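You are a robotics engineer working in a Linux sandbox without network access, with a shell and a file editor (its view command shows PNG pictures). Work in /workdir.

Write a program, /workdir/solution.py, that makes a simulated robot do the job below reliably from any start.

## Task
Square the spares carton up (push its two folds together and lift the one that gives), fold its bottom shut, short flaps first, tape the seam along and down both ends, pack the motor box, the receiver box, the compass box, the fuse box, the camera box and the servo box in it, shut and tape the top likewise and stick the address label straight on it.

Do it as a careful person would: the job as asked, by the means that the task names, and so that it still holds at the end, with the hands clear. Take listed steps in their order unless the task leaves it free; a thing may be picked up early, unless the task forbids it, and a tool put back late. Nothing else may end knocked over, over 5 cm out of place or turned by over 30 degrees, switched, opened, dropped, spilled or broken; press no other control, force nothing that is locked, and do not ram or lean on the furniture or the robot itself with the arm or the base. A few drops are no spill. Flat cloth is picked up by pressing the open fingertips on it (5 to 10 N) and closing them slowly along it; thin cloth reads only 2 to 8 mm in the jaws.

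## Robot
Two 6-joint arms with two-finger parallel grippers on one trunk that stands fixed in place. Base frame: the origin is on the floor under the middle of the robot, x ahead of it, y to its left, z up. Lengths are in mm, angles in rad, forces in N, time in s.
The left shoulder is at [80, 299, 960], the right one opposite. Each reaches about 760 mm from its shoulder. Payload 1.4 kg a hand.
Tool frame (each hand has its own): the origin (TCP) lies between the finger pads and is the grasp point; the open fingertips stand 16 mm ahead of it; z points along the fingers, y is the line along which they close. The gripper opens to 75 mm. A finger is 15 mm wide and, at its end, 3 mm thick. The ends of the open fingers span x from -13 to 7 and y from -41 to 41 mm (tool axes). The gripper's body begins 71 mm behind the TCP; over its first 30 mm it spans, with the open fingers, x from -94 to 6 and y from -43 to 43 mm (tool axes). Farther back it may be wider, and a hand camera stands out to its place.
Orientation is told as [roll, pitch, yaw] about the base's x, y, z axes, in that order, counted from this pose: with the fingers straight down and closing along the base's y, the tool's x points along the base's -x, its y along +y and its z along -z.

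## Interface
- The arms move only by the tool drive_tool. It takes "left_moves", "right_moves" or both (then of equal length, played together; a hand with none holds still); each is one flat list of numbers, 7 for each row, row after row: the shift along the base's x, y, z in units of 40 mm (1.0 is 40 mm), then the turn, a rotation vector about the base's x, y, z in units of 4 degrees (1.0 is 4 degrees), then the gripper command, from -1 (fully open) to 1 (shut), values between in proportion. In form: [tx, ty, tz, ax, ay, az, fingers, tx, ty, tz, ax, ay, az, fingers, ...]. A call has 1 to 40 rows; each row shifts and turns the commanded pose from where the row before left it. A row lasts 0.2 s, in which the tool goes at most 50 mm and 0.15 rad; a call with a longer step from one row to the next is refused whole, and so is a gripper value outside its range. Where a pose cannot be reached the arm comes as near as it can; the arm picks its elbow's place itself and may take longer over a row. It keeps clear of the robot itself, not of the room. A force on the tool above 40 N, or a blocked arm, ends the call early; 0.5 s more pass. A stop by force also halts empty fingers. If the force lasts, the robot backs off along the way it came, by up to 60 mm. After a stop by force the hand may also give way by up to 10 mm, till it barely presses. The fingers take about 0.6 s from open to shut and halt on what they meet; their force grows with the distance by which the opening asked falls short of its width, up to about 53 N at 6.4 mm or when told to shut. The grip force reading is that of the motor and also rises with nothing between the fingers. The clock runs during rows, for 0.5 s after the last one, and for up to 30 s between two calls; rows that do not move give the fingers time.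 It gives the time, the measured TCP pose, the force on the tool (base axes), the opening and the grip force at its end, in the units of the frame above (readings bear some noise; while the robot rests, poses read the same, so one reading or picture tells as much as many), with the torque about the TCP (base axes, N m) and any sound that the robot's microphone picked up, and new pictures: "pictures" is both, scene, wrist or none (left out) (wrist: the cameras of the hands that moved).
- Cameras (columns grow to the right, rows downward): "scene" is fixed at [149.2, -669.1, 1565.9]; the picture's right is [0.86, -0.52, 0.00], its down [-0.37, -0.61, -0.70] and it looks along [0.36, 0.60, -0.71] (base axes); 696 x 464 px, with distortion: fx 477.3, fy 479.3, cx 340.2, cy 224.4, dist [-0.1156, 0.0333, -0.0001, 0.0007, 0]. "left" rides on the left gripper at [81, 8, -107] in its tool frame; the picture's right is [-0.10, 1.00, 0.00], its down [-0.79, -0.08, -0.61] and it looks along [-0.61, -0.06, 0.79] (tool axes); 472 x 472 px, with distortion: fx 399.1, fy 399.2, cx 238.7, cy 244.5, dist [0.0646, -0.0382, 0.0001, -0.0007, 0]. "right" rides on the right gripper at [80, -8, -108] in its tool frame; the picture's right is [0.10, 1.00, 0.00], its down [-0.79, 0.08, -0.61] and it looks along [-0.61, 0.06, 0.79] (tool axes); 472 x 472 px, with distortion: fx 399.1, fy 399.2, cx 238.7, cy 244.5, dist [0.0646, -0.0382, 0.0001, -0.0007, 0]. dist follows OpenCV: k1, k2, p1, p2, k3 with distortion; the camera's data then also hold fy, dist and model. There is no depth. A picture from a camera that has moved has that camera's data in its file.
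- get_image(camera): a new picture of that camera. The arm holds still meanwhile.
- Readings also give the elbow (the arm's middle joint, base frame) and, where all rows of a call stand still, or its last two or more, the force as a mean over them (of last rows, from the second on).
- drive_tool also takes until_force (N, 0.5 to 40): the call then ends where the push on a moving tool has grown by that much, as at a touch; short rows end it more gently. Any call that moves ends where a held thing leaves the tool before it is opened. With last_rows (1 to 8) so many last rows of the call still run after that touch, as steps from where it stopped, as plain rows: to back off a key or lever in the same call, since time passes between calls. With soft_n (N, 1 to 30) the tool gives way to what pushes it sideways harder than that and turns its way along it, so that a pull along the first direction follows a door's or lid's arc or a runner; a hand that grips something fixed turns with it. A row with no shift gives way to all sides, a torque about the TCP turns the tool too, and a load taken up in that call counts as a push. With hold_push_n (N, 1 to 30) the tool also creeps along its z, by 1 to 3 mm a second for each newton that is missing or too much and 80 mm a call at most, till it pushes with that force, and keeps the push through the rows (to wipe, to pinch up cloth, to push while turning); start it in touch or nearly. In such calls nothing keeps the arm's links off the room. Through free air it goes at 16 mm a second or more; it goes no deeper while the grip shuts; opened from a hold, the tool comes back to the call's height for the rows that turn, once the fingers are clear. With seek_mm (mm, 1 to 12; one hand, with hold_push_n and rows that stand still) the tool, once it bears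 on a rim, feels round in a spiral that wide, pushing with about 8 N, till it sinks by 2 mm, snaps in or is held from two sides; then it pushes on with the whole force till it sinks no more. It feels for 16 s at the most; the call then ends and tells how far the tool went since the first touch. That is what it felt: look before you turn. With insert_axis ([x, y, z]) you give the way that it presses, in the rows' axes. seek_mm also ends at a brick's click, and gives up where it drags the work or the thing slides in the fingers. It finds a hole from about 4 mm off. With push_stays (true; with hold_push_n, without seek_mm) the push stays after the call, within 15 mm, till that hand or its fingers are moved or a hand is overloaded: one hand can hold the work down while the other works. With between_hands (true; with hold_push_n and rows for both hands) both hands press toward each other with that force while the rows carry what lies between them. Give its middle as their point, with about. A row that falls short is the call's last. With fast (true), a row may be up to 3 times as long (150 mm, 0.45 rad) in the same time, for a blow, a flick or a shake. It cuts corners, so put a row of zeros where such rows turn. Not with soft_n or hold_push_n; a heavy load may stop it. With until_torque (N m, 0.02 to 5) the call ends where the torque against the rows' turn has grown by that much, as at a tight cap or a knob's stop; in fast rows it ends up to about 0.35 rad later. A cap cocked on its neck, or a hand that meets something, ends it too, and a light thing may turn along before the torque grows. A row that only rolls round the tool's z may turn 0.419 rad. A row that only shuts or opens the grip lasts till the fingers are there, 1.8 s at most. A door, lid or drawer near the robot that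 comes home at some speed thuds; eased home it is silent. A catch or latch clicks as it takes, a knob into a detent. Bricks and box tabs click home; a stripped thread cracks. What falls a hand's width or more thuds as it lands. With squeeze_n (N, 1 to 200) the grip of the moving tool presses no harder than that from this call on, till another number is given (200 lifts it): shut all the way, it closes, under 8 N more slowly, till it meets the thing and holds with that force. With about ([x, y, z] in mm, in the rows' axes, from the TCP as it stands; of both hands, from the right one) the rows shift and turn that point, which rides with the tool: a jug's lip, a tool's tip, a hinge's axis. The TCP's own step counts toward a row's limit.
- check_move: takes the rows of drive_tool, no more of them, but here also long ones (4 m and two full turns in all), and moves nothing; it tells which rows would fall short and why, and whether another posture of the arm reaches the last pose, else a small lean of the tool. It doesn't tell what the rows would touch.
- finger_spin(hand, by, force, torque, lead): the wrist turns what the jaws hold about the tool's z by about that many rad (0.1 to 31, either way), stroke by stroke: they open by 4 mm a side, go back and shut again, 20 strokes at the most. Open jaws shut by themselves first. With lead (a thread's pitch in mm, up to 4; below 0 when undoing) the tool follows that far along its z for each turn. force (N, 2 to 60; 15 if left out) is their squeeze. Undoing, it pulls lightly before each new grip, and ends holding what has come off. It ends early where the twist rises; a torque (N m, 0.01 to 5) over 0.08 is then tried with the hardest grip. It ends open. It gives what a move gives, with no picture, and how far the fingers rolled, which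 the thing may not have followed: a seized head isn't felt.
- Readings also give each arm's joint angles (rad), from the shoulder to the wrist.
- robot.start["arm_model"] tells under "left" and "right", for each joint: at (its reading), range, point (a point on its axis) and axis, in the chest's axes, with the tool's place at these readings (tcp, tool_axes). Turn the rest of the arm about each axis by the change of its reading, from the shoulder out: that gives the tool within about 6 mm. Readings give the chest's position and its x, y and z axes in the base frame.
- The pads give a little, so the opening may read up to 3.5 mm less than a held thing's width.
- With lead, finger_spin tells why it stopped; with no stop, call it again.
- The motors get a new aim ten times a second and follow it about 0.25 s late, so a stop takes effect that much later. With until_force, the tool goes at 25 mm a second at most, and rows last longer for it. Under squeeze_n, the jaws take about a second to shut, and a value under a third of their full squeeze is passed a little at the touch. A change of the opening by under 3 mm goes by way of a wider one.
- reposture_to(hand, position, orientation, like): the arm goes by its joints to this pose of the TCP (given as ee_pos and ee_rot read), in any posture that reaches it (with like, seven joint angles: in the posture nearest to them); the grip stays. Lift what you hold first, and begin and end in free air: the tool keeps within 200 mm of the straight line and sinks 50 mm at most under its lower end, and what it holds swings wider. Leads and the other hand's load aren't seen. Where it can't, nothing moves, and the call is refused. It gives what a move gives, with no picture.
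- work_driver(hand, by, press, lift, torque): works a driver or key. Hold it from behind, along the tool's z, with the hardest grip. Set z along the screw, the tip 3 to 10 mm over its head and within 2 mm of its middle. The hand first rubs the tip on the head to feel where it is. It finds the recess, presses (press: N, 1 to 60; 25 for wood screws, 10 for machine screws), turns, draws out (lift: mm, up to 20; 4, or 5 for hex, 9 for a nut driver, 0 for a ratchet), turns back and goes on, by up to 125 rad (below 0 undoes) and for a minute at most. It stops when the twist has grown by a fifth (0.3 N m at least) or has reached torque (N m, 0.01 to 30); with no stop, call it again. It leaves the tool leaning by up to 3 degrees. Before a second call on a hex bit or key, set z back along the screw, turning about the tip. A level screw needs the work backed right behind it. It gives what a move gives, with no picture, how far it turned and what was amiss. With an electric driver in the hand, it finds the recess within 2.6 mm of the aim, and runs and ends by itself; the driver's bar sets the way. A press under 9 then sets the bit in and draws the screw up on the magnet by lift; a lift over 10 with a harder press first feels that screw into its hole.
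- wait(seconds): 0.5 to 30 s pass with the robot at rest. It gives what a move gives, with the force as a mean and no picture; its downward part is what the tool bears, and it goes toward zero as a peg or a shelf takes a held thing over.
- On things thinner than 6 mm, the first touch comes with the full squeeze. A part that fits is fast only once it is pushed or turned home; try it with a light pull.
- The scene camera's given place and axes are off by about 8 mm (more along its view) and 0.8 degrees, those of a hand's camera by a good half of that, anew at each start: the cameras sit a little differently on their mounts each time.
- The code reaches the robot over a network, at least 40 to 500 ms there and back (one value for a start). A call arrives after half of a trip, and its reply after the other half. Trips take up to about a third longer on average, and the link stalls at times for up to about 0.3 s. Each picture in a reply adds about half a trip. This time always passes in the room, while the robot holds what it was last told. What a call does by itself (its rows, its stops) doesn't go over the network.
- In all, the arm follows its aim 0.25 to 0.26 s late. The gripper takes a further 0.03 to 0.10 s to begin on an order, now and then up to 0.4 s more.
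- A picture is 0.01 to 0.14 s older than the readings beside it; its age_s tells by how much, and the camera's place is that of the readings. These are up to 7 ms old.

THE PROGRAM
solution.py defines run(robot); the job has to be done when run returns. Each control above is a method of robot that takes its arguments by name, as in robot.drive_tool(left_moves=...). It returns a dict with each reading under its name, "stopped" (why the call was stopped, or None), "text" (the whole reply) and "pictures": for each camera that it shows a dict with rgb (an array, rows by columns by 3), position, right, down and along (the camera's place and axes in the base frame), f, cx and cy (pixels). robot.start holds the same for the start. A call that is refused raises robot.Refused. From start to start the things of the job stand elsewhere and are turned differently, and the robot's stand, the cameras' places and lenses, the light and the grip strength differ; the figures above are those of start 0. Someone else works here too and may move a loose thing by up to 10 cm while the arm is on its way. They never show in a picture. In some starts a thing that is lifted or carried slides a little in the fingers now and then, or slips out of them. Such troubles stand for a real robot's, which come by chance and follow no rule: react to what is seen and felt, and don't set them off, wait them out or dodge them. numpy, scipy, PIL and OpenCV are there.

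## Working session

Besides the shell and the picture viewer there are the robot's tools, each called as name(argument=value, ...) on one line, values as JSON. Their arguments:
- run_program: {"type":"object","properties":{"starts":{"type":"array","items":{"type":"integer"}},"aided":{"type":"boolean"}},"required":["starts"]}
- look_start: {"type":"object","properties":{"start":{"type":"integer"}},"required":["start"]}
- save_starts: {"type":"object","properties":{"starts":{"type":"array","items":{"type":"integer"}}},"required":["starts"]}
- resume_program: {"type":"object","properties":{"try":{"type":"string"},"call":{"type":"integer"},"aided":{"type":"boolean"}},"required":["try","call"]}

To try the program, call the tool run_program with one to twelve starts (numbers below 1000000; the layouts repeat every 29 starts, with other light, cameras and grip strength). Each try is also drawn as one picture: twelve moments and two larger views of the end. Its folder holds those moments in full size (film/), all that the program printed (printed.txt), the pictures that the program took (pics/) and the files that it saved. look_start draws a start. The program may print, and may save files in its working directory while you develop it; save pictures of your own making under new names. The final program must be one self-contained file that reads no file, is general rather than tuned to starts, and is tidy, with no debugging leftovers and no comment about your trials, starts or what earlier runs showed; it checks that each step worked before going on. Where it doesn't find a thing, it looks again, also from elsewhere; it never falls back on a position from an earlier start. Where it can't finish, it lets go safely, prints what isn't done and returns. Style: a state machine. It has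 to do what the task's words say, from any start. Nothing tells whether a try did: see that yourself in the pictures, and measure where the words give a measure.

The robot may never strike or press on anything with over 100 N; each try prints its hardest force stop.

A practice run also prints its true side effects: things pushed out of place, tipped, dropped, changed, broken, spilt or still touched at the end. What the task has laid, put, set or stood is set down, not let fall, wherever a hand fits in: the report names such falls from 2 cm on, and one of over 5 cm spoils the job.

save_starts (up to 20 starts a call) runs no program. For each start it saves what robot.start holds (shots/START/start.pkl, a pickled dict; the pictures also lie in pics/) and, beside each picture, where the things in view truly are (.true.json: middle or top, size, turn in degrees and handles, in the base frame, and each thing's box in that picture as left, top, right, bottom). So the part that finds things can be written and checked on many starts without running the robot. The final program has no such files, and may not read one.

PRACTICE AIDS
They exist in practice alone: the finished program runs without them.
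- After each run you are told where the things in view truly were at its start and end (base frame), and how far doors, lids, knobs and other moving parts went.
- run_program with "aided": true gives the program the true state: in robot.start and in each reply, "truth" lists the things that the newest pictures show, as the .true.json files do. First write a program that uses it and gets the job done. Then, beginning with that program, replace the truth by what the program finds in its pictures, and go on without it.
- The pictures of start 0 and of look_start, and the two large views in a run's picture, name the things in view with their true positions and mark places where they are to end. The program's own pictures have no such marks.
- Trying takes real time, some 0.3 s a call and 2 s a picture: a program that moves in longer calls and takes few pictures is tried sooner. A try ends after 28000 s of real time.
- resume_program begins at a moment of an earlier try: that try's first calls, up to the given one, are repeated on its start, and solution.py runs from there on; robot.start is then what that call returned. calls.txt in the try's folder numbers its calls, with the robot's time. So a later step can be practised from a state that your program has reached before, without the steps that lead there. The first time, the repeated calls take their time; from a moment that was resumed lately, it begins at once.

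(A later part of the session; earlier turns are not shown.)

run_program(starts=[174,175,176,177,178,180,181,190,198,201], aided=true)

```text
start 174: the program ran to its end; ended at 1120 s after 645 calls; force stops 0; side effects: none; picture: runs/075_start174/film.png
truly, at the start (base frame, mm): spares carton middle [465.0, 122.0, 742.0], turned -81.0 degrees; motor box middle [559.0, 411.0, 759.0], turned -7.0 degrees; spares carton inside top [421.0, 115.0, 823.0], turned -81.0 degrees; receiver box middle [473.0, 306.0, 752.0], turned -152.0 degrees; compass box middle [708.0, 99.0, 754.0], turned 151.0 degrees; fuse box middle [570.0, 327.0, 753.0], turned 9.0 degrees; camera box middle [689.0, 471.0, 758.0], turned 60.0 degrees; servo box middle [639.0, 235.0, 754.0], turned -5.0 degrees; address label middle [529.0, -457.0, 815.0], turned -121.0 degrees; spares carton back bottom flap middle [401.0, -51.0, 751.0], turned to 0.0 degrees (shut 90.0, open 0.0); spares carton right bottom flap middle [410.0, -80.0, 745.0], turned to -0.0 degrees (shut 90.0, open 0.0); spares carton front bottom flap middle [375.0, 107.0, 742.0], turned to 0.0 degrees (shut 90.0, open 0.0); spares carton left bottom flap middle [374.0, 137.0, 748.0], turned to 0.0 degrees (shut 90.0, open 0.0); spares carton back wall middle [491.0, -36.0, 751.0], turned to 178.0 degrees (shut 90.0, open 0.0); spares carton left wall middle [460.0, 151.0, 748.0], turned to 2.0 degrees (shut 90.0, open 0.0); spares carton back top flap middle [582.0, -21.0, 751.0], turned to 0.0 degrees (shut 90.0, open 0.0)
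truly, at the end (base frame, mm): spares carton middle [530.0, 60.0, 792.0], turned -78.0 degrees; address label middle [422.0, 19.0, 845.0], turned 11.0 degrees; spares carton left wall middle [427.0, 150.0, 792.0], turned to 87.7 degrees (shut 90.0, open 0.0); label feeder middle [551.0, -471.0, 777.0], turned -121.0 degrees; spares carton left top flap middle [437.0, 111.0, 836.0], turned to 94.0 degrees (shut 90.0, open 0.0); red tape gun middle [550.0, -272.0, 769.0], turned 10.0 degrees; spares carton back top flap middle [411.0, 29.0, 843.0], turned to 90.2 degrees (shut 90.0, open 0.0); spares carton front top flap middle [490.0, 52.0, 843.0], turned to 90.3 degrees (shut 90.0, open 0.0); spares carton right wall middle [473.0, -69.0, 792.0], turned to 87.7 degrees (shut 90.0, open 0.0); spares carton back wall middle [371.0, 21.0, 792.0], turned to 92.3 degrees (shut 90.0, open 0.0); spares carton right top flap middle [463.0, -29.0, 837.0], turned to 93.6 degrees (shut 90.0, open 0.0)
truly, parts that move: spares carton back bottom flap turns from 90 (shut) to 0 (open) degrees: 0 at the start, -0.5 to 90.4 on the way, 90 at the end; spares carton right bottom flap turns from 90 (shut) to 0 (open) degrees: -0 at the start, -0 to 172 on the way, 89.8 at the end; spares carton front bottom flap turns from 90 (shut) to 0 (open) degrees: 0 at the start, 0 to 90.4 on the way, 90 at the end; spares carton left bottom flap turns from 90 (shut) to 0 (open) degrees: 0 at the start, 0 to 172 on the way, 89.7 at the end; spares carton back wall turns from 90 (shut) to 0 (open) degrees: 178 at the start, 45 to 178 on the way, 92.3 at the end; spares carton left wall turns from 90 (shut) to 0 (open) degrees: 2 at the start, 2 to 135 on the way, 87.7 at the end; spares carton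 back top flap turns from 90 (shut) to 0 (open) degrees: 0 at the start, 0 to 90.4 on the way, 90.2 at the end; spares carton left top flap turns from 90 (shut) to 0 (open) degrees: 0 at the start, -112.3 to 172 on the way, 94 at the end

start 175: the program ran to its end; ended at 1114 s after 644 calls; force stops 0; side effects: none; picture: runs/075_start175/film.png
truly, at the start (base frame, mm): spares carton middle [505.0, 117.0, 742.0], turned -102.0 degrees; motor box middle [462.0, 337.0, 759.0], turned -79.0 degrees; spares carton inside top [461.0, 127.0, 823.0], turned -102.0 degrees; receiver box middle [564.0, 432.0, 752.0], turned 179.0 degrees; compass box middle [555.0, 529.0, 754.0], turned 123.0 degrees; fuse box middle [488.0, 444.0, 753.0], turned -124.0 degrees; camera box middle [383.0, 482.0, 758.0], turned 82.0 degrees; servo box middle [625.0, 289.0, 754.0], turned -67.0 degrees; address label middle [600.0, -447.0, 815.0], turned -113.0 degrees; spares carton back bottom flap middle [381.0, -20.0, 751.0], turned to 0.0 degrees (shut 90.0, open 0.0); spares carton right bottom flap middle [379.0, -50.0, 745.0], turned to -0.0 degrees (shut 90.0, open 0.0); spares carton front bottom flap middle [416.0, 137.0, 742.0], turned to 0.0 degrees (shut 90.0, open 0.0); spares carton left bottom flap middle [426.0, 165.0, 748.0], turned to 0.0 degrees (shut 90.0, open 0.0); spares carton back wall middle [470.0, -39.0, 751.0], turned to 178.0 degrees (shut 90.0, open 0.0); spares carton left wall middle [511.0, 146.0, 748.0], turned to 2.0 degrees (shut 90.0, open 0.0); spares carton back top flap middle [560.0, -59.0, 751.0], turned to 0.0 degrees (shut 90.0, open 0.0)
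truly, at the end (base frame, mm): spares carton middle [523.0, 28.0, 792.0], turned -93.0 degrees; address label middle [407.0, 17.0, 845.0], turned -3.0 degrees; red tape gun middle [500.0, -273.0, 769.0], turned 10.0 degrees; spares carton left wall middle [446.0, 141.0, 792.0], turned to 87.8 degrees (shut 90.0, open 0.0); spares carton left top flap middle [446.0, 100.0, 836.0], turned to 93.9 degrees (shut 90.0, open 0.0); spares carton right wall middle [435.0, -83.0, 792.0], turned to 87.8 degrees (shut 90.0, open 0.0); label feeder middle [624.0, -458.0, 777.0], turned -113.0 degrees; spares carton back top flap middle [400.0, 28.0, 843.0], turned to 90.2 degrees (shut 90.0, open 0.0); spares carton right top flap middle [436.0, -42.0, 836.0], turned to 94.5 degrees (shut 90.0, open 0.0); spares carton back wall middle [359.0, 30.0, 792.0], turned to 92.2 degrees (shut 90.0, open 0.0)
truly, parts that move: spares carton back bottom flap turns from 90 (shut) to 0 (open) degrees: 0 at the start, 0 to 90.4 on the way, 90 at the end; spares carton right bottom flap turns from 90 (shut) to 0 (open) degrees: -0 at the start, -0 to 172 on the way, 89.7 at the end; spares carton front bottom flap turns from 90 (shut) to 0 (open) degrees: 0 at the start, 0 to 90.5 on the way, 90 at the end; spares carton left bottom flap turns from 90 (shut) to 0 (open) degrees: 0 at the start, 0 to 172 on the way, 89.8 at the end; spares carton back wall turns from 90 (shut) to 0 (open) degrees: 178 at the start, 45 to 178 on the way, 92.2 at the end; spares carton left wall turns from 90 (shut) to 0 (open) degrees: 2 at the start, 2 to 135 on the way, 87.8 at the end; spares carton back top flap turns from 90 (shut) to 0 (open) degrees: 0 at the start, 0 to 90.4 on the way, 90.2 at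 the end; spares carton left top flap turns from 90 (shut) to 0 (open) degrees: 0 at the start, -112.1 to 172 on the way, 93.9 at the end
pack: the camera is not squarely in the jaws

start 176: the program ran to its end; ended at 1243 s after 661 calls; force stops 0; side effects: none; picture: runs/075_start176/film.png
truly, at the start (base frame, mm): spares carton middle [505.0, 74.0, 742.0], turned -84.0 degrees; motor box middle [395.0, 270.0, 759.0], turned 100.0 degrees; spares carton inside top [461.0, 70.0, 823.0], turned -84.0 degrees; receiver box middle [543.0, 374.0, 752.0], turned -1.0 degrees; compass box middle [474.0, 282.0, 754.0], turned 163.0 degrees; fuse box middle [568.0, 254.0, 753.0], turned 117.0 degrees; camera box middle [663.0, 248.0, 758.0], turned -13.0 degrees; servo box middle [673.0, 369.0, 754.0], turned 74.0 degrees; address label middle [626.0, -447.0, 815.0], turned -93.0 degrees; spares carton front bottom flap middle [414.0, 65.0, 742.0], turned to 0.0 degrees (shut 90.0, open 0.0); spares carton back bottom flap middle [431.0, -94.0, 751.0], turned to 0.0 degrees (shut 90.0, open 0.0); spares carton left bottom flap middle [415.0, 95.0, 748.0], turned to 0.0 degrees (shut 90.0, open 0.0); spares carton right bottom flap middle [438.0, -124.0, 745.0], turned to -0.0 degrees (shut 90.0, open 0.0); spares carton back wall middle [522.0, -85.0, 751.0], turned to 178.0 degrees (shut 90.0, open 0.0); spares carton left wall middle [502.0, 104.0, 748.0], turned to 2.0 degrees (shut 90.0, open 0.0); spares carton left top flap middle [589.0, 113.0, 748.0], turned to 0.0 degrees (shut 90.0, open 0.0)
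truly, at the end (base frame, mm): spares carton middle [526.0, 35.0, 792.0], turned -88.0 degrees; address label middle [414.0, 15.0, 845.0], turned 3.0 degrees; red tape gun middle [494.0, -272.0, 769.0], turned 10.0 degrees; spares carton left wall middle [441.0, 141.0, 792.0], turned to 88.0 degrees (shut 90.0, open 0.0); spares carton left top flap middle [443.0, 101.0, 836.0], turned to 94.3 degrees (shut 90.0, open 0.0); spares carton right wall middle [448.0, -82.0, 792.0], turned to 88.0 degrees (shut 90.0, open 0.0); spares carton back top flap middle [404.0, 25.0, 843.0], turned to 90.2 degrees (shut 90.0, open 0.0); spares carton right top flap middle [446.0, -42.0, 836.0], turned to 94.5 degrees (shut 90.0, open 0.0); label feeder middle [651.0, -449.0, 777.0], turned -93.0 degrees; spares carton back wall middle [363.0, 24.0, 792.0], turned to 92.0 degrees (shut 90.0, open 0.0)
truly, parts that move: spares carton front bottom flap turns from 90 (shut) to 0 (open) degrees: 0 at the start, 0 to 90.5 on the way, 90 at the end; spares carton back bottom flap turns from 90 (shut) to 0 (open) degrees: 0 at the start, 0 to 90.4 on the way, 90 at the end; spares carton left bottom flap turns from 90 (shut) to 0 (open) degrees: 0 at the start, 0 to 172 on the way, 89.8 at the end; spares carton right bottom flap turns from 90 (shut) to 0 (open) degrees: -0 at the start, -0 to 172 on the way, 89.7 at the end; spares carton back wall turns from 90 (shut) to 0 (open) degrees: 178 at the start, 45 to 178 on the way, 92 at the end; spares carton left wall turns from 90 (shut) to 0 (open) degrees: 2 at the start, 2 to 135 on the way, 88 at the end; spares carton left top flap turns from 90 (shut) to 0 (open) degrees: 0 at the start, -113.1 to 172 on the way, 94.3 at the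 end; spares carton front top flap turns from 90 (shut) to 0 (open) degrees: 0 at the start, -1.2 to 90.4 on the way, 90.3 at the end

start 177: the program ran to its end; ended at 1545 s after 718 calls; force stops 0; side effects: none; picture: runs/075_start177/film.png
truly, at the start (base frame, mm): spares carton middle [400.0, 88.0, 742.0], turned -118.0 degrees; motor box middle [319.0, 294.0, 759.0], turned 159.0 degrees; spares carton inside top [360.0, 109.0, 823.0], turned -118.0 degrees; receiver box middle [482.0, 379.0, 752.0], turned -132.0 degrees; compass box middle [305.0, 372.0, 754.0], turned 175.0 degrees; fuse box middle [567.0, 317.0, 753.0], turned 10.0 degrees; camera box middle [324.0, 502.0, 758.0], turned -67.0 degrees; servo box middle [565.0, 213.0, 754.0], turned 94.0 degrees; spares carton back bottom flap middle [244.0, -11.0, 751.0], turned to 0.0 degrees (shut 90.0, open 0.0); spares carton back wall middle [325.0, -53.0, 751.0], turned to 178.0 degrees (shut 90.0, open 0.0); spares carton front bottom flap middle [319.0, 131.0, 742.0], turned to 0.0 degrees (shut 90.0, open 0.0); spares carton back top flap middle [406.0, -96.0, 751.0], turned to 0.0 degrees (shut 90.0, open 0.0); spares carton left bottom flap middle [336.0, 156.0, 748.0], turned to 0.0 degrees (shut 90.0, open 0.0); spares carton left wall middle [414.0, 115.0, 748.0], turned to 2.0 degrees (shut 90.0, open 0.0); spares carton front top flap middle [481.0, 46.0, 742.0], turned to 0.0 degrees (shut 90.0, open 0.0); spares carton left top flap middle [491.0, 74.0, 748.0], turned to 0.0 degrees (shut 90.0, open 0.0)
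truly, at the end (base frame, mm): spares carton middle [528.0, 57.0, 792.0], turned -74.0 degrees; address label middle [425.0, 9.0, 845.0], turned 17.0 degrees; label feeder middle [469.0, -454.0, 777.0], turned -119.0 degrees; red tape gun middle [396.0, -269.0, 769.0], turned 10.0 degrees; spares carton left wall middle [420.0, 140.0, 792.0], turned to 87.8 degrees (shut 90.0, open 0.0); spares carton left top flap middle [432.0, 101.0, 836.0], turned to 95.1 degrees (shut 90.0, open 0.0); spares carton back top flap middle [411.0, 18.0, 843.0], turned to 90.3 degrees (shut 90.0, open 0.0); spares carton right wall middle [480.0, -76.0, 792.0], turned to 87.8 degrees (shut 90.0, open 0.0); spares carton front top flap middle [489.0, 46.0, 843.0], turned to 90.3 degrees (shut 90.0, open 0.0); spares carton right top flap middle [468.0, -37.0, 835.0], turned to 95.4 degrees (shut 90.0, open 0.0)
truly, parts that move: spares carton back bottom flap turns from 90 (shut) to 0 (open) degrees: 0 at the start, -0.3 to 90.5 on the way, 90 at the end; spares carton back wall turns from 90 (shut) to 0 (open) degrees: 178 at the start, 45 to 178 on the way, 92.2 at the end; spares carton front bottom flap turns from 90 (shut) to 0 (open) degrees: 0 at the start, 0 to 90.5 on the way, 90 at the end; spares carton back top flap turns from 90 (shut) to 0 (open) degrees: 0 at the start, 0 to 90.5 on the way, 90.3 at the end; spares carton left bottom flap turns from 90 (shut) to 0 (open) degrees: 0 at the start, 0 to 172 on the way, 89.7 at the end; spares carton left wall turns from 90 (shut) to 0 (open) degrees: 2 at the start, 2 to 135 on the way, 87.8 at the end; spares carton front top flap turns from 90 (shut) to 0 (open) degrees: 0 at the start, 0 to 90.4 on the way, 90.3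 at the end; spares carton left top flap turns from 90 (shut) to 0 (open) degrees: 0 at the start, -112.7 to 172 on the way, 95.1 at the end
clear_boxes: a move ended early: stopped in row 5 (left hand): the held thing left the tool; the commanded pose is now the measured one
pack: a move ended early: stopped in row 5 (left hand): the held thing left the tool; the commanded pose is now the measured one
fetch_gun: a move ended early: stopped in row 11 (right hand): the held thing left the tool; the commanded pose is now the measured one

start 178: the program ran to its end; ended at 1100 s after 633 calls; force stops 0; side effects: none; picture: runs/075_start178/film.png
truly, at the start (base frame, mm): motor box middle [405.0, 237.0, 759.0], turned -95.0 degrees; spares carton inside top [538.0, 45.0, 823.0], turned -178.0 degrees; receiver box middle [427.0, 394.0, 752.0], turned -6.0 degrees; compass box middle [481.0, 303.0, 754.0], turned 159.0 degrees; fuse box middle [614.0, 260.0, 753.0], turned -143.0 degrees; camera box middle [655.0, 437.0, 758.0], turned 178.0 degrees; servo box middle [513.0, 436.0, 754.0], turned 140.0 degrees; address label middle [676.0, -459.0, 815.0], turned -89.0 degrees; spares carton right wall middle [350.0, -7.0, 745.0], turned to 2.0 degrees (shut 90.0, open 0.0); spares carton right top flap middle [354.0, -95.0, 745.0], turned to -0.0 degrees (shut 90.0, open 0.0); spares carton back wall middle [381.0, -6.0, 751.0], turned to 178.0 degrees (shut 90.0, open 0.0); spares carton back top flap middle [384.0, -97.0, 751.0], turned to 0.0 degrees (shut 90.0, open 0.0); spares carton right bottom flap middle [347.0, 80.0, 745.0], turned to -0.0 degrees (shut 90.0, open 0.0); spares carton back bottom flap middle [377.0, 85.0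, 751.0], turned to 0.0 degrees (shut 90.0, open 0.0); spares carton front top flap middle [544.0, -91.0, 742.0], turned to 0.0 degrees (shut 90.0, open 0.0); spares carton left wall middle [570.0, 2.0, 748.0], turned to 2.0 degrees (shut 90.0, open 0.0)
truly, at the end (base frame, mm): spares carton middle [527.0, 37.0, 792.0], turned -99.0 degrees; address label middle [416.0, 36.0, 845.0], turned -9.0 degrees; red tape gun middle [498.0, -273.0, 769.0], turned 10.0 degrees; spares carton left wall middle [462.0, 157.0, 792.0], turned to 87.7 degrees (shut 90.0, open 0.0); spares carton left top flap middle [458.0, 116.0, 837.0], turned to 93.7 degrees (shut 90.0, open 0.0); spares carton back top flap middle [404.0, 49.0, 843.0], turned to 90.2 degrees (shut 90.0, open 0.0); spares carton back wall middle [364.0, 55.0, 792.0], turned to 92.3 degrees (shut 90.0, open 0.0); spares carton right wall middle [429.0, -65.0, 792.0], turned to 87.7 degrees (shut 90.0, open 0.0); spares carton left bottom flap middle [458.0, 116.0, 745.0], turned to 89.7 degrees (shut 90.0, open 0.0); spares carton right top flap middle [433.0, -24.0, 836.0], turned to 94.1 degrees (shut 90.0, open 0.0); spares carton front top flap middle [487.0, 43.0, 843.0], turned to 90.3 degrees (shut 90.0, open 0.0)
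truly, parts that move: spares carton right wall turns from 90 (shut) to 0 (open) degrees: 2 at the start, 2 to 135 on the way, 87.7 at the end; spares carton right top flap turns from 90 (shut) to 0 (open) degrees: -0 at the start, -117.5 to 172 on the way, 94.1 at the end; spares carton back wall turns from 90 (shut) to 0 (open) degrees: 178 at the start, 45 to 178 on the way, 92.3 at the end; spares carton back top flap turns from 90 (shut) to 0 (open) degrees: 0 at the start, 0 to 90.4 on the way, 90.2 at the end; spares carton right bottom flap turns from 90 (shut) to 0 (open) degrees: -0 at the start, -0 to 172 on the way, 89.7 at the end; spares carton back bottom flap turns from 90 (shut) to 0 (open) degrees: 0 at the start, 0 to 90.4 on the way, 90 at the end; spares carton front top flap turns from 90 (shut) to 0 (open) degrees: 0 at the start, -2.8 to 90.4 on the way, 90.3 at the end; spares carton left wall turns from 90 (shut) to 0 (open) degrees: 2 at the start, 2 to 135 on the way, 87.7 at the end

start 180: the program ran to its end; ended at 1158 s after 645 calls; force stops 0; side effects: none; picture: runs/075_start180/film.png
truly, at the start (base frame, mm): spares carton middle [367.0, 86.0, 742.0], turned -86.0 degrees; motor box middle [259.0, 331.0, 759.0], turned -134.0 degrees; spares carton inside top [323.0, 83.0, 823.0], turned -86.0 degrees; receiver box middle [352.0, 472.0, 752.0], turned 131.0 degrees; compass box middle [486.0, 279.0, 754.0], turned 154.0 degrees; fuse box middle [442.0, 368.0, 753.0], turned -83.0 degrees; camera box middle [434.0, 461.0, 758.0], turned 172.0 degrees; servo box middle [603.0, 336.0, 754.0], turned -21.0 degrees; address label middle [504.0, -464.0, 815.0], turned -78.0 degrees; spares carton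 back bottom flap middle [286.0, -79.0, 751.0], turned to 0.0 degrees (shut 90.0, open 0.0); spares carton front bottom flap middle [276.0, 81.0, 742.0], turned to 0.0 degrees (shut 90.0, open 0.0); spares carton back wall middle [377.0, -73.0, 751.0], turned to 178.0 degrees (shut 90.0, open 0.0); spares carton left bottom flap middle [278.0, 111.0, 748.0], turned to 0.0 degrees (shut 90.0, open 0.0); spares carton left wall middle [365.0, 116.0, 748.0], turned to 2.0 degrees (shut 90.0, open 0.0); spares carton back top flap middle [468.0, -68.0, 751.0], turned to 0.0 degrees (shut 90.0, open 0.0); spares carton front top flap middle [458.0, 92.0, 742.0], turned to 0.0 degrees (shut 90.0, open 0.0)
truly, at the end (base frame, mm): spares carton middle [538.0, 37.0, 792.0], turned -95.0 degrees; address label middle [425.0, 29.0, 845.0], turned -5.0 degrees; red tape gun middle [407.0, -270.0, 769.0], turned 10.0 degrees; label feeder middle [529.0, -459.0, 777.0], turned -78.0 degrees; spares carton left wall middle [465.0, 152.0, 792.0], turned to 87.7 degrees (shut 90.0, open 0.0); spares carton left top flap middle [464.0, 112.0, 836.0], turned to 94.0 degrees (shut 90.0, open 0.0); spares carton back top flap middle [415.0, 41.0, 843.0], turned to 90.2 degrees (shut 90.0, open 0.0); spares carton right wall middle [447.0, -71.0, 792.0], turned to 87.7 degrees (shut 90.0, open 0.0); spares carton back wall middle [374.0, 45.0, 792.0], turned to 92.3 degrees (shut 90.0, open 0.0); spares carton right top flap middle [449.0, -30.0, 836.0], turned to 94.3 degrees (shut 90.0, open 0.0)
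truly, parts that move: spares carton back bottom flap turns from 90 (shut) to 0 (open) degrees: 0 at the start, 0 to 90.4 on the way, 90 at the end; spares carton front bottom flap turns from 90 (shut) to 0 (open) degrees: 0 at the start, -0.4 to 90.4 on the way, 90 at the end; spares carton back wall turns from 90 (shut) to 0 (open) degrees: 178 at the start, 45 to 178 on the way, 92.3 at the end; spares carton left bottom flap turns from 90 (shut) to 0 (open) degrees: 0 at the start, 0 to 172 on the way, 89.8 at the end; spares carton left wall turns from 90 (shut) to 0 (open) degrees: 2 at the start, 2 to 135 on the way, 87.7 at the end; spares carton back top flap turns from 90 (shut) to 0 (open) degrees: 0 at the start, 0 to 90.4 on the way, 90.2 at the end; spares carton front top flap turns from 90 (shut) to 0 (open) degrees: 0 at the start, 0 to 90.4 on the way, 90.3 at the end; spares carton left top flap turns from 90 (shut) to 0 (open) degrees: 0 at the start, -113.8 to 172 on the way, 94 at the end

start 181: the program ran to its end; ended at 1057 s after 601 calls; force stops 0; side effects: none; picture: runs/075_start181/film.png
truly, at the start (base frame, mm): spares carton middle [299.0, 133.0, 742.0], turned -73.0 degrees; motor box middle [476.0, 552.0, 759.0], turned -139.0 degrees; spares carton inside top [257.0, 121.0, 823.0], turned -73.0 degrees; receiver box middle [349.0, 452.0, 752.0], turned 129.0 degrees; fuse box middle [513.0, 315.0, 753.0], turned -93.0 degrees; camera box middle [559.0, -8.0, 758.0], turned -17.0 degrees; servo box middle [374.0, 373.0, 754.0], turned -8.0 degrees; address label middle [477.0, -415.0, 815.0], turned -61.0 degrees; spares carton back bottom flap middle [258.0, -46.0, 751.0], turned to 0.0 degrees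 (shut 90.0, open 0.0); spares carton back wall middle [345.0, -20.0, 751.0], turned to 178.0 degrees (shut 90.0, open 0.0); spares carton front bottom flap middle [212.0, 107.0, 742.0], turned to 0.0 degrees (shut 90.0, open 0.0); spares carton back top flap middle [433.0, 6.0, 751.0], turned to 0.0 degrees (shut 90.0, open 0.0); spares carton left bottom flap middle [207.0, 137.0, 748.0], turned to 0.0 degrees (shut 90.0, open 0.0); spares carton left wall middle [291.0, 162.0, 748.0], turned to 2.0 degrees (shut 90.0, open 0.0); spares carton front top flap middle [387.0, 160.0, 742.0], turned to 0.0 degrees (shut 90.0, open 0.0); red tape gun middle [402.0, -221.0, 769.0], turned 10.0 degrees
truly, at the end (base frame, mm): spares carton middle [533.0, 19.0, 792.0], turned -99.0 degrees; address label middle [418.0, 18.0, 845.0], turned -9.0 degrees; label feeder middle [499.0, -402.0, 777.0], turned -61.0 degrees; red tape gun middle [406.0, -220.0, 769.0], turned 10.0 degrees; spares carton left wall middle [469.0, 139.0, 792.0], turned to 87.7 degrees (shut 90.0, open 0.0); spares carton left top flap middle [465.0, 99.0, 836.0], turned to 94.0 degrees (shut 90.0, open 0.0); spares carton right wall middle [434.0, -82.0, 792.0], turned to 87.7 degrees (shut 90.0, open 0.0); spares carton back top flap middle [411.0, 32.0, 843.0], turned to 90.2 degrees (shut 90.0, open 0.0); spares carton right top flap middle [439.0, -41.0, 836.0], turned to 94.2 degrees (shut 90.0, open 0.0); spares carton back wall middle [371.0, 39.0, 792.0], turned to 92.3 degrees (shut 90.0, open 0.0)
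truly, parts that move: spares carton back bottom flap turns from 90 (shut) to 0 (open) degrees: 0 at the start, 0 to 90.4 on the way, 90 at the end; spares carton back wall turns from 90 (shut) to 0 (open) degrees: 178 at the start, 45 to 178 on the way, 92.3 at the end; spares carton front bottom flap turns from 90 (shut) to 0 (open) degrees: 0 at the start, 0 to 90.4 on the way, 90 at the end; spares carton back top flap turns from 90 (shut) to 0 (open) degrees: 0 at the start, -0.8 to 90.4 on the way, 90.2 at the end; spares carton left bottom flap turns from 90 (shut) to 0 (open) degrees: 0 at the start, 0 to 172 on the way, 89.8 at the end; spares carton left wall turns from 90 (shut) to 0 (open) degrees: 2 at the start, 2 to 135 on the way, 87.7 at the end; spares carton front top flap turns from 90 (shut) to 0 (open) degrees: 0 at the start, -2.8 to 90.4 on the way, 90.3 at the end; spares carton left top flap turns from 90 (shut) to 0 (open) degrees: 0 at the start, -114.1 to 172 on the way, 94 at the end

start 190: the program ran to its end; ended at 519 s after 295 calls; force stops 0; side effects: none; picture: runs/075_start190/film.png
truly, at the start (base frame, mm): spares carton middle [478.0, 4.0, 742.0], turned -91.0 degrees; motor box middle [452.0, 282.0, 759.0], turned -61.0 degrees; spares carton inside top [434.0, 4.0, 823.0], turned -91.0 degrees; receiver box middle [367.0, 335.0, 752.0], turned 23.0 degrees; compass box middle [697.0, 340.0, 754.0], turned -107.0 degrees; fuse box middle [541.0, 243.0, 753.0], turned 46.0 degrees; camera box middle [484.0, 430.0, 758.0], turned 114.0 degrees; servo box middle [647.0, 205.0, 754.0], turned -122.0 degrees; address label middle [483.0, -576.0, 815.0], turned -93.0 degrees; spares carton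 front bottom flap middle [387.0, 5.0, 742.0], turned to 0.0 degrees (shut 90.0, open 0.0); spares carton left bottom flap middle [391.0, 35.0, 748.0], turned to 0.0 degrees (shut 90.0, open 0.0); spares carton back bottom flap middle [385.0, -155.0, 751.0], turned to 0.0 degrees (shut 90.0, open 0.0); spares carton left wall middle [479.0, 34.0, 748.0], turned to 2.0 degrees (shut 90.0, open 0.0); spares carton back wall middle [476.0, -156.0, 751.0], turned to 178.0 degrees (shut 90.0, open 0.0); spares carton left top flap middle [566.0, 33.0, 748.0], turned to 0.0 degrees (shut 90.0, open 0.0); spares carton front top flap middle [570.0, 3.0, 742.0], turned to 0.0 degrees (shut 90.0, open 0.0)
truly, at the end (base frame, mm): motor box middle [473.0, 531.0, 759.0], turned -57.0 degrees; receiver box middle [367.0, 335.0, 752.0], turned 23.0 degrees; compass box middle [697.0, 340.0, 754.0], turned -107.0 degrees; fuse box middle [580.0, 323.0, 753.0], turned 111.0 degrees; camera box middle [484.0, 430.0, 758.0], turned 114.0 degrees; servo box middle [386.0, 497.0, 754.0], turned 30.0 degrees; address label middle [483.0, -576.0, 815.0], turned -93.0 degrees; spares carton front bottom flap middle [385.0, -48.0, 946.0], turned to 53.4 degrees (shut 90.0, open 0.0); spares carton right bottom flap middle [474.0, -62.0, 915.0], turned to 95.0 degrees (shut 90.0, open 0.0); spares carton right wall middle [502.0, -91.0, 871.0], turned to 87.6 degrees (shut 90.0, open 0.0); spares carton back bottom flap middle [457.0, 19.0, 946.0], turned to 53.4 degrees (shut 90.0, open 0.0); spares carton left bottom flap middle [368.0, 33.0, 914.0], turned to 95.4 degrees (shut 90.0, open 0.0); spares carton back wall middle [479.0, 43.0, 871.0], turned to 92.4 degrees (shut 90.0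, open 0.0); spares carton left wall middle [340.0, 62.0, 871.0], turned to 87.6 degrees (shut 90.0, open 0.0); spares carton back top flap middle [479.0, 42.0, 780.0], turned to 1.3 degrees (shut 90.0, open 0.0); spares carton left top flap middle [340.0, 62.0, 784.0], turned to 0.1 degrees (shut 90.0, open 0.0)
truly, parts that move: spares carton front bottom flap turns from 90 (shut) to 0 (open) degrees: 0 at the start, 0 to 90.4 on the way, 53.4 at the end; spares carton left bottom flap turns from 90 (shut) to 0 (open) degrees: 0 at the start, 0 to 172 on the way, 95.4 at the end; spares carton back bottom flap turns from 90 (shut) to 0 (open) degrees: 0 at the start, 0 to 90.4 on the way, 53.4 at the end; spares carton left wall turns from 90 (shut) to 0 (open) degrees: 2 at the start, 2 to 135 on the way, 87.6 at the end; spares carton back wall turns from 90 (shut) to 0 (open) degrees: 178 at the start, 45 to 178 on the way, 92.4 at the end; spares carton left top flap turns from 90 (shut) to 0 (open) degrees: 0 at the start, 0 to 0.1 on the way, 0.1 at the end; spares carton front top flap turns from 90 (shut) to 0 (open) degrees: 0 at the start, -1.9 to 0.8 on the way, -0.1 at the end; spares carton right bottom flap turns from 90 (shut) to 0 (open) degrees: -0 at the start, -0 to 172 on the way, 95 at the end
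clear_boxes: a move ended early: stopped in row 5 (left hand): the held thing left the tool; the commanded pose is now the measured one
tape_seam: a move ended early: stopped in row 16 (right hand): the held thing left the tool; the commanded pose is now the measured one
retrieve_gun: the gun is not to be seen
retrieve_gun: the gun is not to be seen

start 198: the program ran to its end; ended at 554 s after 273 calls; force stops 0; side effects: none; picture: runs/075_start198/film.png
truly, at the start (base frame, mm): spares carton middle [501.0, 145.0, 742.0], turned -84.0 degrees; motor box middle [605.0, 343.0, 759.0], turned -7.0 degrees; spares carton inside top [457.0, 141.0, 823.0], turned -84.0 degrees; receiver box middle [407.0, 548.0, 752.0], turned 4.0 degrees; compass box middle [681.0, 321.0, 754.0], turned 103.0 degrees; fuse box middle [450.0, 390.0, 753.0], turned 166.0 degrees; camera box middle [491.0, 505.0, 758.0], turned -39.0 degrees; servo box middle [709.0, 467.0, 754.0], turned 23.0 degrees; address label middle [620.0, -398.0, 815.0], turned -102.0 degrees; spares carton back bottom flap middle [425.0, -23.0, 751.0], turned to 0.0 degrees (shut 90.0, open 0.0); spares carton right bottom flap middle [432.0, -52.0, 745.0], turned to -0.0 degrees (shut 90.0, open 0.0); spares carton left bottom flap middle [411.0, 167.0, 748.0], turned to 0.0 degrees (shut 90.0, open 0.0); spares carton front bottom flap middle [410.0, 136.0, 742.0], turned to 0.0 degrees (shut 90.0, open 0.0); spares carton back wall middle [516.0, -14.0, 751.0], turned to 178.0 degrees (shut 90.0, open 0.0); spares carton left wall middle [498.0, 175.0, 748.0], turned to 2.0 degrees (shut 90.0, open 0.0); red tape gun middle [502.0, -221.0, 769.0], turned 10.0 degrees
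truly, at the end (base frame, mm): spares carton middle [334.0, -207.0, 871.0], turned -16.0 degrees; motor box middle [605.0, 343.0, 759.0], turned -7.0 degrees; spares carton inside top [356.0, -128.0, 916.0], turned -16.0 degrees; receiver box middle [407.0, 548.0, 752.0], turned 4.0 degrees; compass box middle [681.0, 321.0, 754.0], turned 103.0 degrees; fuse box middle [450.0, 390.0, 753.0], turned 166.0 degrees; camera box middle [491.0, 505.0, 758.0], turned -39.0 degrees; servo box middle [709.0, 467.0, 754.0], turned 23.0 degrees; address label middle [620.0, -398.0, 815.0], turned -102.0 degrees; spares carton left bottom flap middle [290.0, -111.0, 914.0], turned to 95.1 degrees (shut 90.0, open 0.0); spares carton left wall middle [252.0, -98.0, 871.0], turned to 87.6 degrees (shut 90.0, open 0.0); spares carton back bottom flap middle [384.0, -53.0, 963.0], turned to 2.6 degrees (shut 90.0, open 0.0); spares carton front bottom flap middle [342.0, -176.0, 946.0], turned to 53.2 degrees (shut 90.0, open 0.0); spares carton left top flap middle [252.0, -98.0, 784.0], turned to 0.0 degrees (shut 90.0, open 0.0); spares carton right bottom flap middle [428.0, -147.0, 916.0], turned to 92.9 degrees (shut 90.0, open 0.0); spares carton back wall middle [385.0, -51.0, 871.0], turned to 92.4 degrees (shut 90.0, open 0.0)
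truly, parts that move: spares carton back bottom flap turns from 90 (shut) to 0 (open) degrees: 0 at the start, -1.4 to 14.8 on the way, 2.6 at the end; spares carton right bottom flap turns from 90 (shut) to 0 (open) degrees: -0 at the start, -0 to 172 on the way, 92.9 at the end; spares carton left bottom flap turns from 90 (shut) to 0 (open) degrees: 0 at the start, 0 to 172 on the way, 95.1 at the end; spares carton front bottom flap turns from 90 (shut) to 0 (open) degrees: 0 at the start, -1.4 to 90.5 on the way, 53.2 at the end; spares carton back wall turns from 90 (shut) to 0 (open) degrees: 178 at the start, 45 to 178 on the way, 92.4 at the end; spares carton left wall turns from 90 (shut) to 0 (open) degrees: 2 at the start, 2 to 135 on the way, 87.6 at the end; spares carton left top flap turns from 90 (shut) to 0 (open) degrees: 0 at the start, 0 to 0 on the way, 0 at the end; spares carton front top flap turns from 90 (shut) to 0 (open) degrees: 0 at the start, 0 to 1.2 on the way, 0.3 at the end
fold_long_flaps: the long flaps do not lie flat
fold_long_flaps: a move ended early: out of reach
fold_long_flaps: the long flaps do not lie flat
fold_long_flaps: a move ended early: out of reach

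start 201: the program ran to its end; ended at 1226 s after 699 calls; force stops 0; side effects: none; picture: runs/075_start201/film.png
truly, at the start (base frame, mm): spares carton middle [467.0, 146.0, 742.0], turned -67.0 degrees; motor box middle [657.0, 297.0, 759.0], turned 73.0 degrees; spares carton inside top [426.0, 128.0, 823.0], turned -67.0 degrees; receiver box middle [471.0, 574.0, 752.0], turned -64.0 degrees; compass box middle [740.0, 381.0, 754.0], turned 3.0 degrees; fuse box middle [434.0, 389.0, 753.0], turned -83.0 degrees; camera box middle [568.0, 532.0, 758.0], turned -78.0 degrees; servo box middle [537.0, 355.0, 754.0], turned -1.0 degrees; address label middle [524.0, -401.0, 815.0], turned -78.0 degrees; spares carton front bottom flap middle [383.0, 110.0, 742.0], turned to 0.0 degrees (shut 90.0, open 0.0); spares carton left bottom flap middle [375.0, 139.0, 748.0], turned to 0.0 degrees (shut 90.0, open 0.0); spares carton back bottom flap middle [447.0, -37.0, 751.0], turned to 0.0 degrees (shut 90.0, open 0.0); spares carton right bottom flap middle [462.0, -63.0, 745.0], turned to -0.0 degrees (shut 90.0, open 0.0); spares carton left wall middle [455.0, 174.0, 748.0], turned to 2.0 degrees (shut 90.0, open 0.0); spares carton back wall middle [530.0, -1.0, 751.0], turned to 178.0 degrees (shut 90.0, open 0.0); spares carton right wall middle [542.0, -29.0, 745.0], turned to 2.0 degrees (shut 90.0, open 0.0)
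truly, at the end (base frame, mm): spares carton middle [535.0, 29.0, 792.0], turned -92.0 degrees; address label middle [427.0, 14.0, 845.0], turned -2.0 degrees; label feeder middle [549.0, -395.0, 777.0], turned -78.0 degrees; spares carton left wall middle [456.0, 140.0, 792.0], turned to 87.7 degrees (shut 90.0, open 0.0); spares carton left top flap middle [457.0, 100.0, 837.0], turned to 93.7 degrees (shut 90.0, open 0.0); spares carton right wall middle [450.0, -83.0, 792.0], turned to 87.7 degrees (shut 90.0, open 0.0); spares carton back top flap middle [412.0, 26.0, 843.0], turned to 90.2 degrees (shut 90.0, open 0.0); red tape gun middle [557.0, -219.0, 769.0], turned 11.0 degrees; spares carton right top flap middle [450.0, -43.0, 836.0], turned to 94.5 degrees (shut 90.0, open 0.0); spares carton back wall middle [372.0, 27.0, 792.0], turned to 92.3 degrees (shut 90.0, open 0.0)
truly, parts that move: spares carton front bottom flap turns from 90 (shut) to 0 (open) degrees: 0 at the start, -1.5 to 90.4 on the way, 90.1 at the end; spares carton left bottom flap turns from 90 (shut) to 0 (open) degrees: 0 at the start, 0 to 172 on the way, 89.7 at the end; spares carton back bottom flap turns from 90 (shut) to 0 (open) degrees: 0 at the start, -1.4 to 90.4 on the way, 90 at the end; spares carton right bottom flap turns from 90 (shut) to 0 (open) degrees: -0 at the start, -0 to 172 on the way, 89.7 at the end; spares carton left wall turns from 90 (shut) to 0 (open) degrees: 2 at the start, 2 to 135 on the way, 87.7 at the end; spares carton back wall turns from 90 (shut) to 0 (open) degrees: 178 at the start, 45 to 178 on the way, 92.3 at the end; spares carton right wall turns from 90 (shut) to 0 (open) degrees: 2 at the start, 2 to 135 on the way, 87.7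 at the end; spares carton left top flap turns from 90 (shut) to 0 (open) degrees: 0 at the start, -112.2 to 172 on the way, 93.7 at the end
pack: a move ended early: stopped in row 1 (left hand): the held thing left the tool; the commanded pose is now the measured one
```

```bash
cd /workdir; sed -n '/== fold_short/,$p' runs/075_start198/log.txt | cut -c1-210 | grep -v "^  #.*th=[0-9]* $" | head -70
```

```text
== fold_short_flaps #115 t=226
 see[127, 129, 130] carton[441 -23 871] D126 sh91 fl[0 0 -1 -1 -1 0 0 -1] d[1 -1 0]+0 true sh91 fl[. . . 0 -1 0 0 0] sup0.96/226
== fold_long_flaps #143 t=281
 see[145, 147, 148] carton[442 -24 871] D123 sh92 fl[0 0 0 1 -1 92 -2 92] d[1 1 0]+0 true sh93 fl[. . . 0 -1 103 -1 103] sup0.96/257
 see[160, 162, 163] carton[443 -29 871] D135 sh92 fl[0 0 -1 0 -1 92 -2 94] d[1 0 0]-0 true sh92 fl[. 0 . 0 -1 96 -1 95] sup0.96/255
!! TROUBLE the long flaps do not lie flat
== fold_long_flaps #186 t=365
 see[188, 190, 191] NONE carton[375 -127 871] D165 sh92 fl[-1 nan nan 0 2 95 51 95] sup0.39/208
 see[188, 190, 191, 193, 195, 196] carton[377 -127 871] D165 sh92 fl[-1 0 -1 0 2 92 51 94] d[1 1 0]+0 true sh92 fl[-1 . 1 0 2 95 51 95] sup0.96/469
  #197 L[-4 -53 1189] e[-245 39 318] F[2 0 1] w64 fb=51 lb=95 rb=95 th=88 !! left hand : row 17 (row 17: the arm would meet the robot's body; short by 22.0 mm and 0.122 rad)
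!! TROUBLE a move ended early: out of reach
  #207 L[-6 -56 1196] e[0 -3 -5] F[2 -3 -1] w72 fb=51 lb=95 rb=95 th=88 !! left hand : row 1 (row 1: the arm would meet the robot's body; short by 3.0 mm and 0.017 rad)
== fold_long_flaps #210 t=418
 see[212, 214, 215] carton[377 -127 871] D165 sh92 fl[-1 0 0 0 3 92 52 94] d[1 1 0]-0 true sh92 fl[-1 . 1 . 2 95 51 95] sup0.96/189
 see[227, 229, 230] carton[438 -31 871] D134 sh92 fl[-1 0 -1 0 2 92 51 94] d[1 0 0]-0 true sh92 fl[. 0 . . 2 95 51 95] sup0.93/260
!! TROUBLE the long flaps do not lie flat
== fold_long_flaps #254 t=506
 see[256, 258, 259] NONE carton[368 -129 871] D164 sh92 fl[-1 nan nan 0 3 93 53 95] sup0.40/274
 see[256, 258, 259, 261, 263, 264] NONE carton[368 -129 871] D164 sh92 fl[-1 1 nan 0 3 93 53 95] sup0.25/433
 see[261, 263, 264, 266, 268, 269] carton[369 -129 871] D164 sh92 fl[-2 1 -1 -1 3 92 53 92] d[1 0 0]+0 true sh92 fl[-1 1 . 0 3 93 53 95] sup0.90/462
  #270 L[243 -7 913] e[9 84 42] F[1 0 0] w63 fb=53 lb=95 th=88 !! left hand : row 17 (row 17: the arm would meet the other arm; short by 26.0 mm and 0.105 rad)
!! TROUBLE a move ended early: out of reach
== end #273 t=553
```

```bash
cd /workdir && sed -n '/== fetch_gun/,$p' runs/075_start190/log.txt | cut -c1-230 | head -40; grep -n "left the tool" -B3 -A3 runs/075_start177/log.txt | tail -8 | cut -c1-220
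```

```text
== fetch_gun #223 t=426
 see[226, 224, 227] carton[425 -19 872] D137 sh92 fl[1 0 -2 -1 90 92 90 92] d[1 -2 1]-0 true sh92 fl[. 0 -2 . 90 95 90 96] sup0.88/149
 see[229] gun[412 -427 769] y32 d[-1 -4 0]+0 sup0.98/161
  #230 R[556 -392 768] e[-2 3 -1] F[0 -1 0] w75 lb=96 rb=95 th=88 
  #231 R[556 -392 767] e[-2 3 -2] F[0 0 1] w22 lb=96 rb=95 th=88 
  #232 R[561 -395 924] e[4 1 5] F[3 -1 0] w22 lb=96 rb=95 th=88 
 hold#234 gun [-1 1 -5] [0 -1 0] d[-1 -3 5] sup0.90/123
== tape_seam #235 t=446
  #236 R[496 -135 1032] e[-41 -13 85] F[0 0 5] w0 bb=82 fb=84 lb=96 rb=95 th=88 !! heard: thud stopped in row 16 (right hand): the held thing left the tool; the commanded pose is now the measured one
!! TROUBLE a move ended early: stopped in row 16 (right hand): the held thing left the tool; the commanded pose is now the measured one
  #240 L[441 -24 937] e[0 0 0] F[-2 0 4] w46 R[589 -300 1053] e[-1 0 2] F[1 0 4] w0 bb=82 fb=84 lb=96 rb=95 th=88 
  #241 R[585 -308 1033] e[-4 -8 -30] F[0 0 -1] w8 bb=82 fb=84 lb=96 rb=95 th=88 
  #242 R[589 -304 1051] e[0 -3 -12] F[0 0 -1] w8 bb=82 fb=84 lb=96 rb=95 th=88 
  #243 R[590 -302 1063] e[1 -2 0] F[0 0 0] w8 bb=82 fb=84 lb=96 rb=95 th=88 
  #244 L[407 6 993] e[-10 8 -11] F[0 -1 -1] w54 bb=53 fb=53 lb=95 rb=95 th=88 
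  #245 L[416 0 1004] e[-1 2 -1] F[0 0 0] w54 bb=53 fb=53 lb=95 rb=95 th=88 
  #246 L[417 -2 1006] e[0 0 1] F[1 1 1] w54 bb=53 fb=53 lb=95 rb=95 th=88 
== retrieve_gun #249 t=467
 see[250, 251] NONE  sup0.00/161
 see[253, 254] NONE gun[723 -223 767] y111 sup0.23/129
 see[256, 253, 257] NONE gun[723 -223 767] y111 sup0.14/243
 see[259, 256, 260] NONE gun[723 -223 767] y111 sup0.33/192
 see[262, 259, 263] NONE  sup0.26/220
!! TROUBLE the gun is not to be seen
  #267 L[289 397 985] e[-1 -2 -1] F[1 1 1] w74 R[415 -213 953] e[-1 0 -2] F[0 1 0] w74 bb=53 fb=53 lb=95 rb=95 th=88 
  #268 R[407 -211 984] e[1 1 3] F[1 0 1] w74 bb=53 fb=53 lb=95 rb=95 th=88 
  #269 R[407 -213 984] e[0 0 3] F[1 0 0] w74 bb=53 fb=53 lb=95 rb=95 th=88 
  #270 R[406 -212 982] e[0 1 1] F[0 0 0] w74 bb=53 fb=53 lb=95 rb=95 th=88 
  #271 L[290 396 998] e[1 -1 3] F[0 0 0] w74 bb=53 fb=53 lb=95 rb=95 th=88 
  #272 L[289 396 997] e[0 -1 2] F[0 1 0] w74 bb=53 fb=53 lb=95 rb=95 th=88 
  #273 L[288 397 994] e[-1 0 0] F[0 0 0] w74 bb=53 fb=53 lb=95 rb=95 th=88 
== retrieve_gun #276 t=498
 see[277, 278] NONE  sup0.00/161
 see[280, 281] NONE gun[723 -223 767] y111 sup0.25/117
 see[283, 280, 284] NONE gun[723 -223 767] y111 sup0.14/207
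 see[286, 283, 287] NONE gun[723 -223 767] y111 sup0.38/231
 see[289, 286, 290] NONE  sup0.11/235
!! TROUBLE the gun is not to be seen
== end #293 t=517
278- see[538] gun[252 -445 769] y54 d[-1 -3 0]+0 sup0.96/158
279-  #539 R[372 -355 769] e[-2 5 0] F[0 0 0] w75 lt=95 rt=96 th=88 
280-  #540 R[373 -356 767] e[-1 4 -2] F[-1 0 -1] w22 lt=95 rt=96 th=88 
281:  #541 R[378 -355 932] e[5 7 13] F[0 0 5] w0 lt=95 rt=96 th=88 !! stopped in row 11 (right hand): the held thing left the tool; the commanded pose is now the measured one
282:!! TROUBLE a move ended early: stopped in row 11 (right hand): the held thing left the tool; the commanded pose is now the measured one
283-  #545 L[424 -14 852] e[0 0 0] F[-1 1 4] w44 R[245 -485 904] e[1 1 0] F[-1 1 4] w0 ft=87 lt=95 rt=96 th=88 
284-  #546 R[238 -492 905] e[-7 -7 -9] F[0 2 -1] w8 bt=87 ft=87 lt=95 rt=96 th=88 
285-  #547 R[243 -488 912] e[-2 -3 -2] F[0 0 -1] w8 bt=87 ft=86 lt=95 rt=96 th=88 
```

```bash
cd /workdir && cat dev/sh.py; python3 dev/sh.py 075_start190 330 4 237s 238l 253r 256r 259r 262r 286r 290s; sed -n '/see\[160/,/TROUBLE/p' runs/075_start198/log.txt | cut -c1-210;  sed -n '/see\[227/,/TROUBLE/p' runs/075_start198/log.txt | cut -c1-210; echo; sed -n '/== fold_long/,/== fetch/p' runs/075_start174/log.txt | cut -c1-210 | sed -n '8,18p'; grep stock runs/075_start198/log.txt
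```

```text
import sys,cv2,glob,numpy as np
R=glob.glob(f'/workdir/runs/{sys.argv[1]}*')[0]; H=int(sys.argv[2]); cols=int(sys.argv[3]); ims=[]
for a in sys.argv[4:]:
    c={'s':'scene','S':'scene','l':'left','r':'right'}[a[-1]]; im=cv2.imread(f'{R}/p{int(a[:-1]):03d}_{c}.png')
    if im is None: print('missing',a); continue
    if a[-1]=='s': im=im[90:350,190:450]
    im=cv2.resize(im,(int(im.shape[1]*H/im.shape[0]),H),interpolation=cv2.INTER_AREA if H<im.shape[0] else cv2.INTER_CUBIC)
    cv2.putText(im,a,(4,16),0,.55,(0,0,255),2); ims.append(im)
rows=[np.hstack(ims[i:i+cols]) for i in range(0,len(ims),cols)]; W=max(r.shape[1] for r in rows)
cv2.imwrite('/workdir/v/a.png',np.vstack([np.pad(r,((0,0),(0,W-r.shape[1]),(0,0))) for r in rows]))
 see[160, 162, 163] carton[443 -29 871] D135 sh92 fl[0 0 -1 0 -1 92 -2 94] d[1 0 0]-0 true sh92 fl[. 0 . 0 -1 96 -1 95] sup0.96/255
  #168 L[503 51 977] e[-1 -1 -4] F[0 1 0] w0 R[383 -110 982] e[0 0 1] F[-1 -1 1] w0 lb=95 rb=96 th=88 
  #169 L[505 52 977] e[1 0 -5] F[-2 0 -1] w0 lb=95 rb=96 th=88 
  #170 L[417 27 870] e[-30 31 -54] F[-2 3 1] w0 R[420 -56 902] e[-20 -3 -22] F[-2 1 8] w0 lb=95 rb=96 th=88 
  #171 L[424 34 876] e[-22 38 -48] F[1 4 -1] w46 bb=4 lb=95 rb=96 th=88 
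  #172 L[374 43 839] e[-54 60 -85] F[3 0 0] w46 lb=95 rb=97 th=88 
  #173 R[405 -88 962] e[0 0 -1] F[1 1 0] w0 fb=51 lb=95 rb=95 th=88 
!! TROUBLE the long flaps do not lie flat
 see[227, 229, 230] carton[438 -31 871] D134 sh92 fl[-1 0 -1 0 2 92 51 94] d[1 0 0]-0 true sh92 fl[. 0 . . 2 95 51 95] sup0.93/260
  #235 L[495 48 972] e[-2 1 -10] F[-4 1 0] w0 fb=51 lb=95 rb=95 th=88 
  #236 L[497 48 979] e[0 1 -3] F[-1 0 0] w0 fb=51 lb=95 rb=95 th=88 
  #237 L[486 39 986] e[0 3 2] F[2 -1 0] w0 R[426 -55 916] e[-9 0 -7] F[-3 0 15] w0 lb=95 rb=95 th=88 
  #238 L[421 8 919] e[-21 14 -5] F[-3 6 11] w0 R[420 -64 897] e[-15 -10 -27] F[1 1 12] w0 bb=15 lb=95 rb=95 th=88 
  #239 L[427 28 896] e[-15 34 -28] F[1 5 2] w40 bb=10 lb=95 rb=95 th=88 
  #240 L[389 36 860] e[-32 57 -64] F[4 4 6] w40 bb=12 lb=95 rb=95 th=88 
  #241 R[399 -89 963] e[0 1 0] F[0 1 0] w0 fb=53 lb=95 th=88 
!! TROUBLE the long flaps do not lie flat

  #200 L[366 51 881] e[2 -4 9] F[-5 5 2] w64 R[517 -112 870] e[-3 0 -3] F[3 -4 1] w0 lb=95 rb=94 th=88 
  #201 L[350 70 878] e[1 -1 5] F[1 -1 -1] w64 R[535 -131 867] e[-1 -3 -6] F[-5 1 0] w0 lb=95 rb=94 th=88 
 see[203, 205, 206] carton[443 -29 871] D135 sh92 fl[0 0 1 0 0 92 0 92] d[0 0 0]-0 true sh92 fl[. 0 . 0 0 94 0 95] sup0.97/249
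  #211 L[501 51 976] e[-1 0 -5] F[-3 0 0] w0 R[382 -108 980] e[-1 1 -2] F[0 0 1] w0 lb=95 rb=94 th=88 
  #212 L[502 52 981] e[0 1 0] F[2 0 0] w0 R[382 -108 980] e[-1 1 -2] F[0 0 0] w0 lb=95 rb=94 th=88 
  #213 L[437 4 921] e[-9 9 -3] F[-1 2 11] w0 R[432 -53 920] e[-8 0 -4] F[-1 1 10] w0 lb=95 rb=94 th=88 
  #214 L[441 7 922] e[-5 12 -2] F[-1 2 10] w45 lb=95 rb=94 th=88 
  #215 L[422 -7 917] e[-5 11 -7] F[0 1 19] w45 lb=95 rb=94 th=88 
  #216 R[407 -89 967] e[3 0 4] F[1 1 0] w0 lb=95 rb=94 th=88 
== fetch_gun #217 t=392
== fold_long_flaps #488 t=830
 stock [8 -1 0] sheet[716 -22 740] y-5 card[0 0 0]+0 true  gund[0 1 0]+0 feed[0 1 0]-0 motd[0 -1 0]-1 recd[1 -1 0]+1 comd[-1 0 0]-1 fusd[1 0 0]-0 camd[0 -1 0]+1 serd[0 0 0]+0
```

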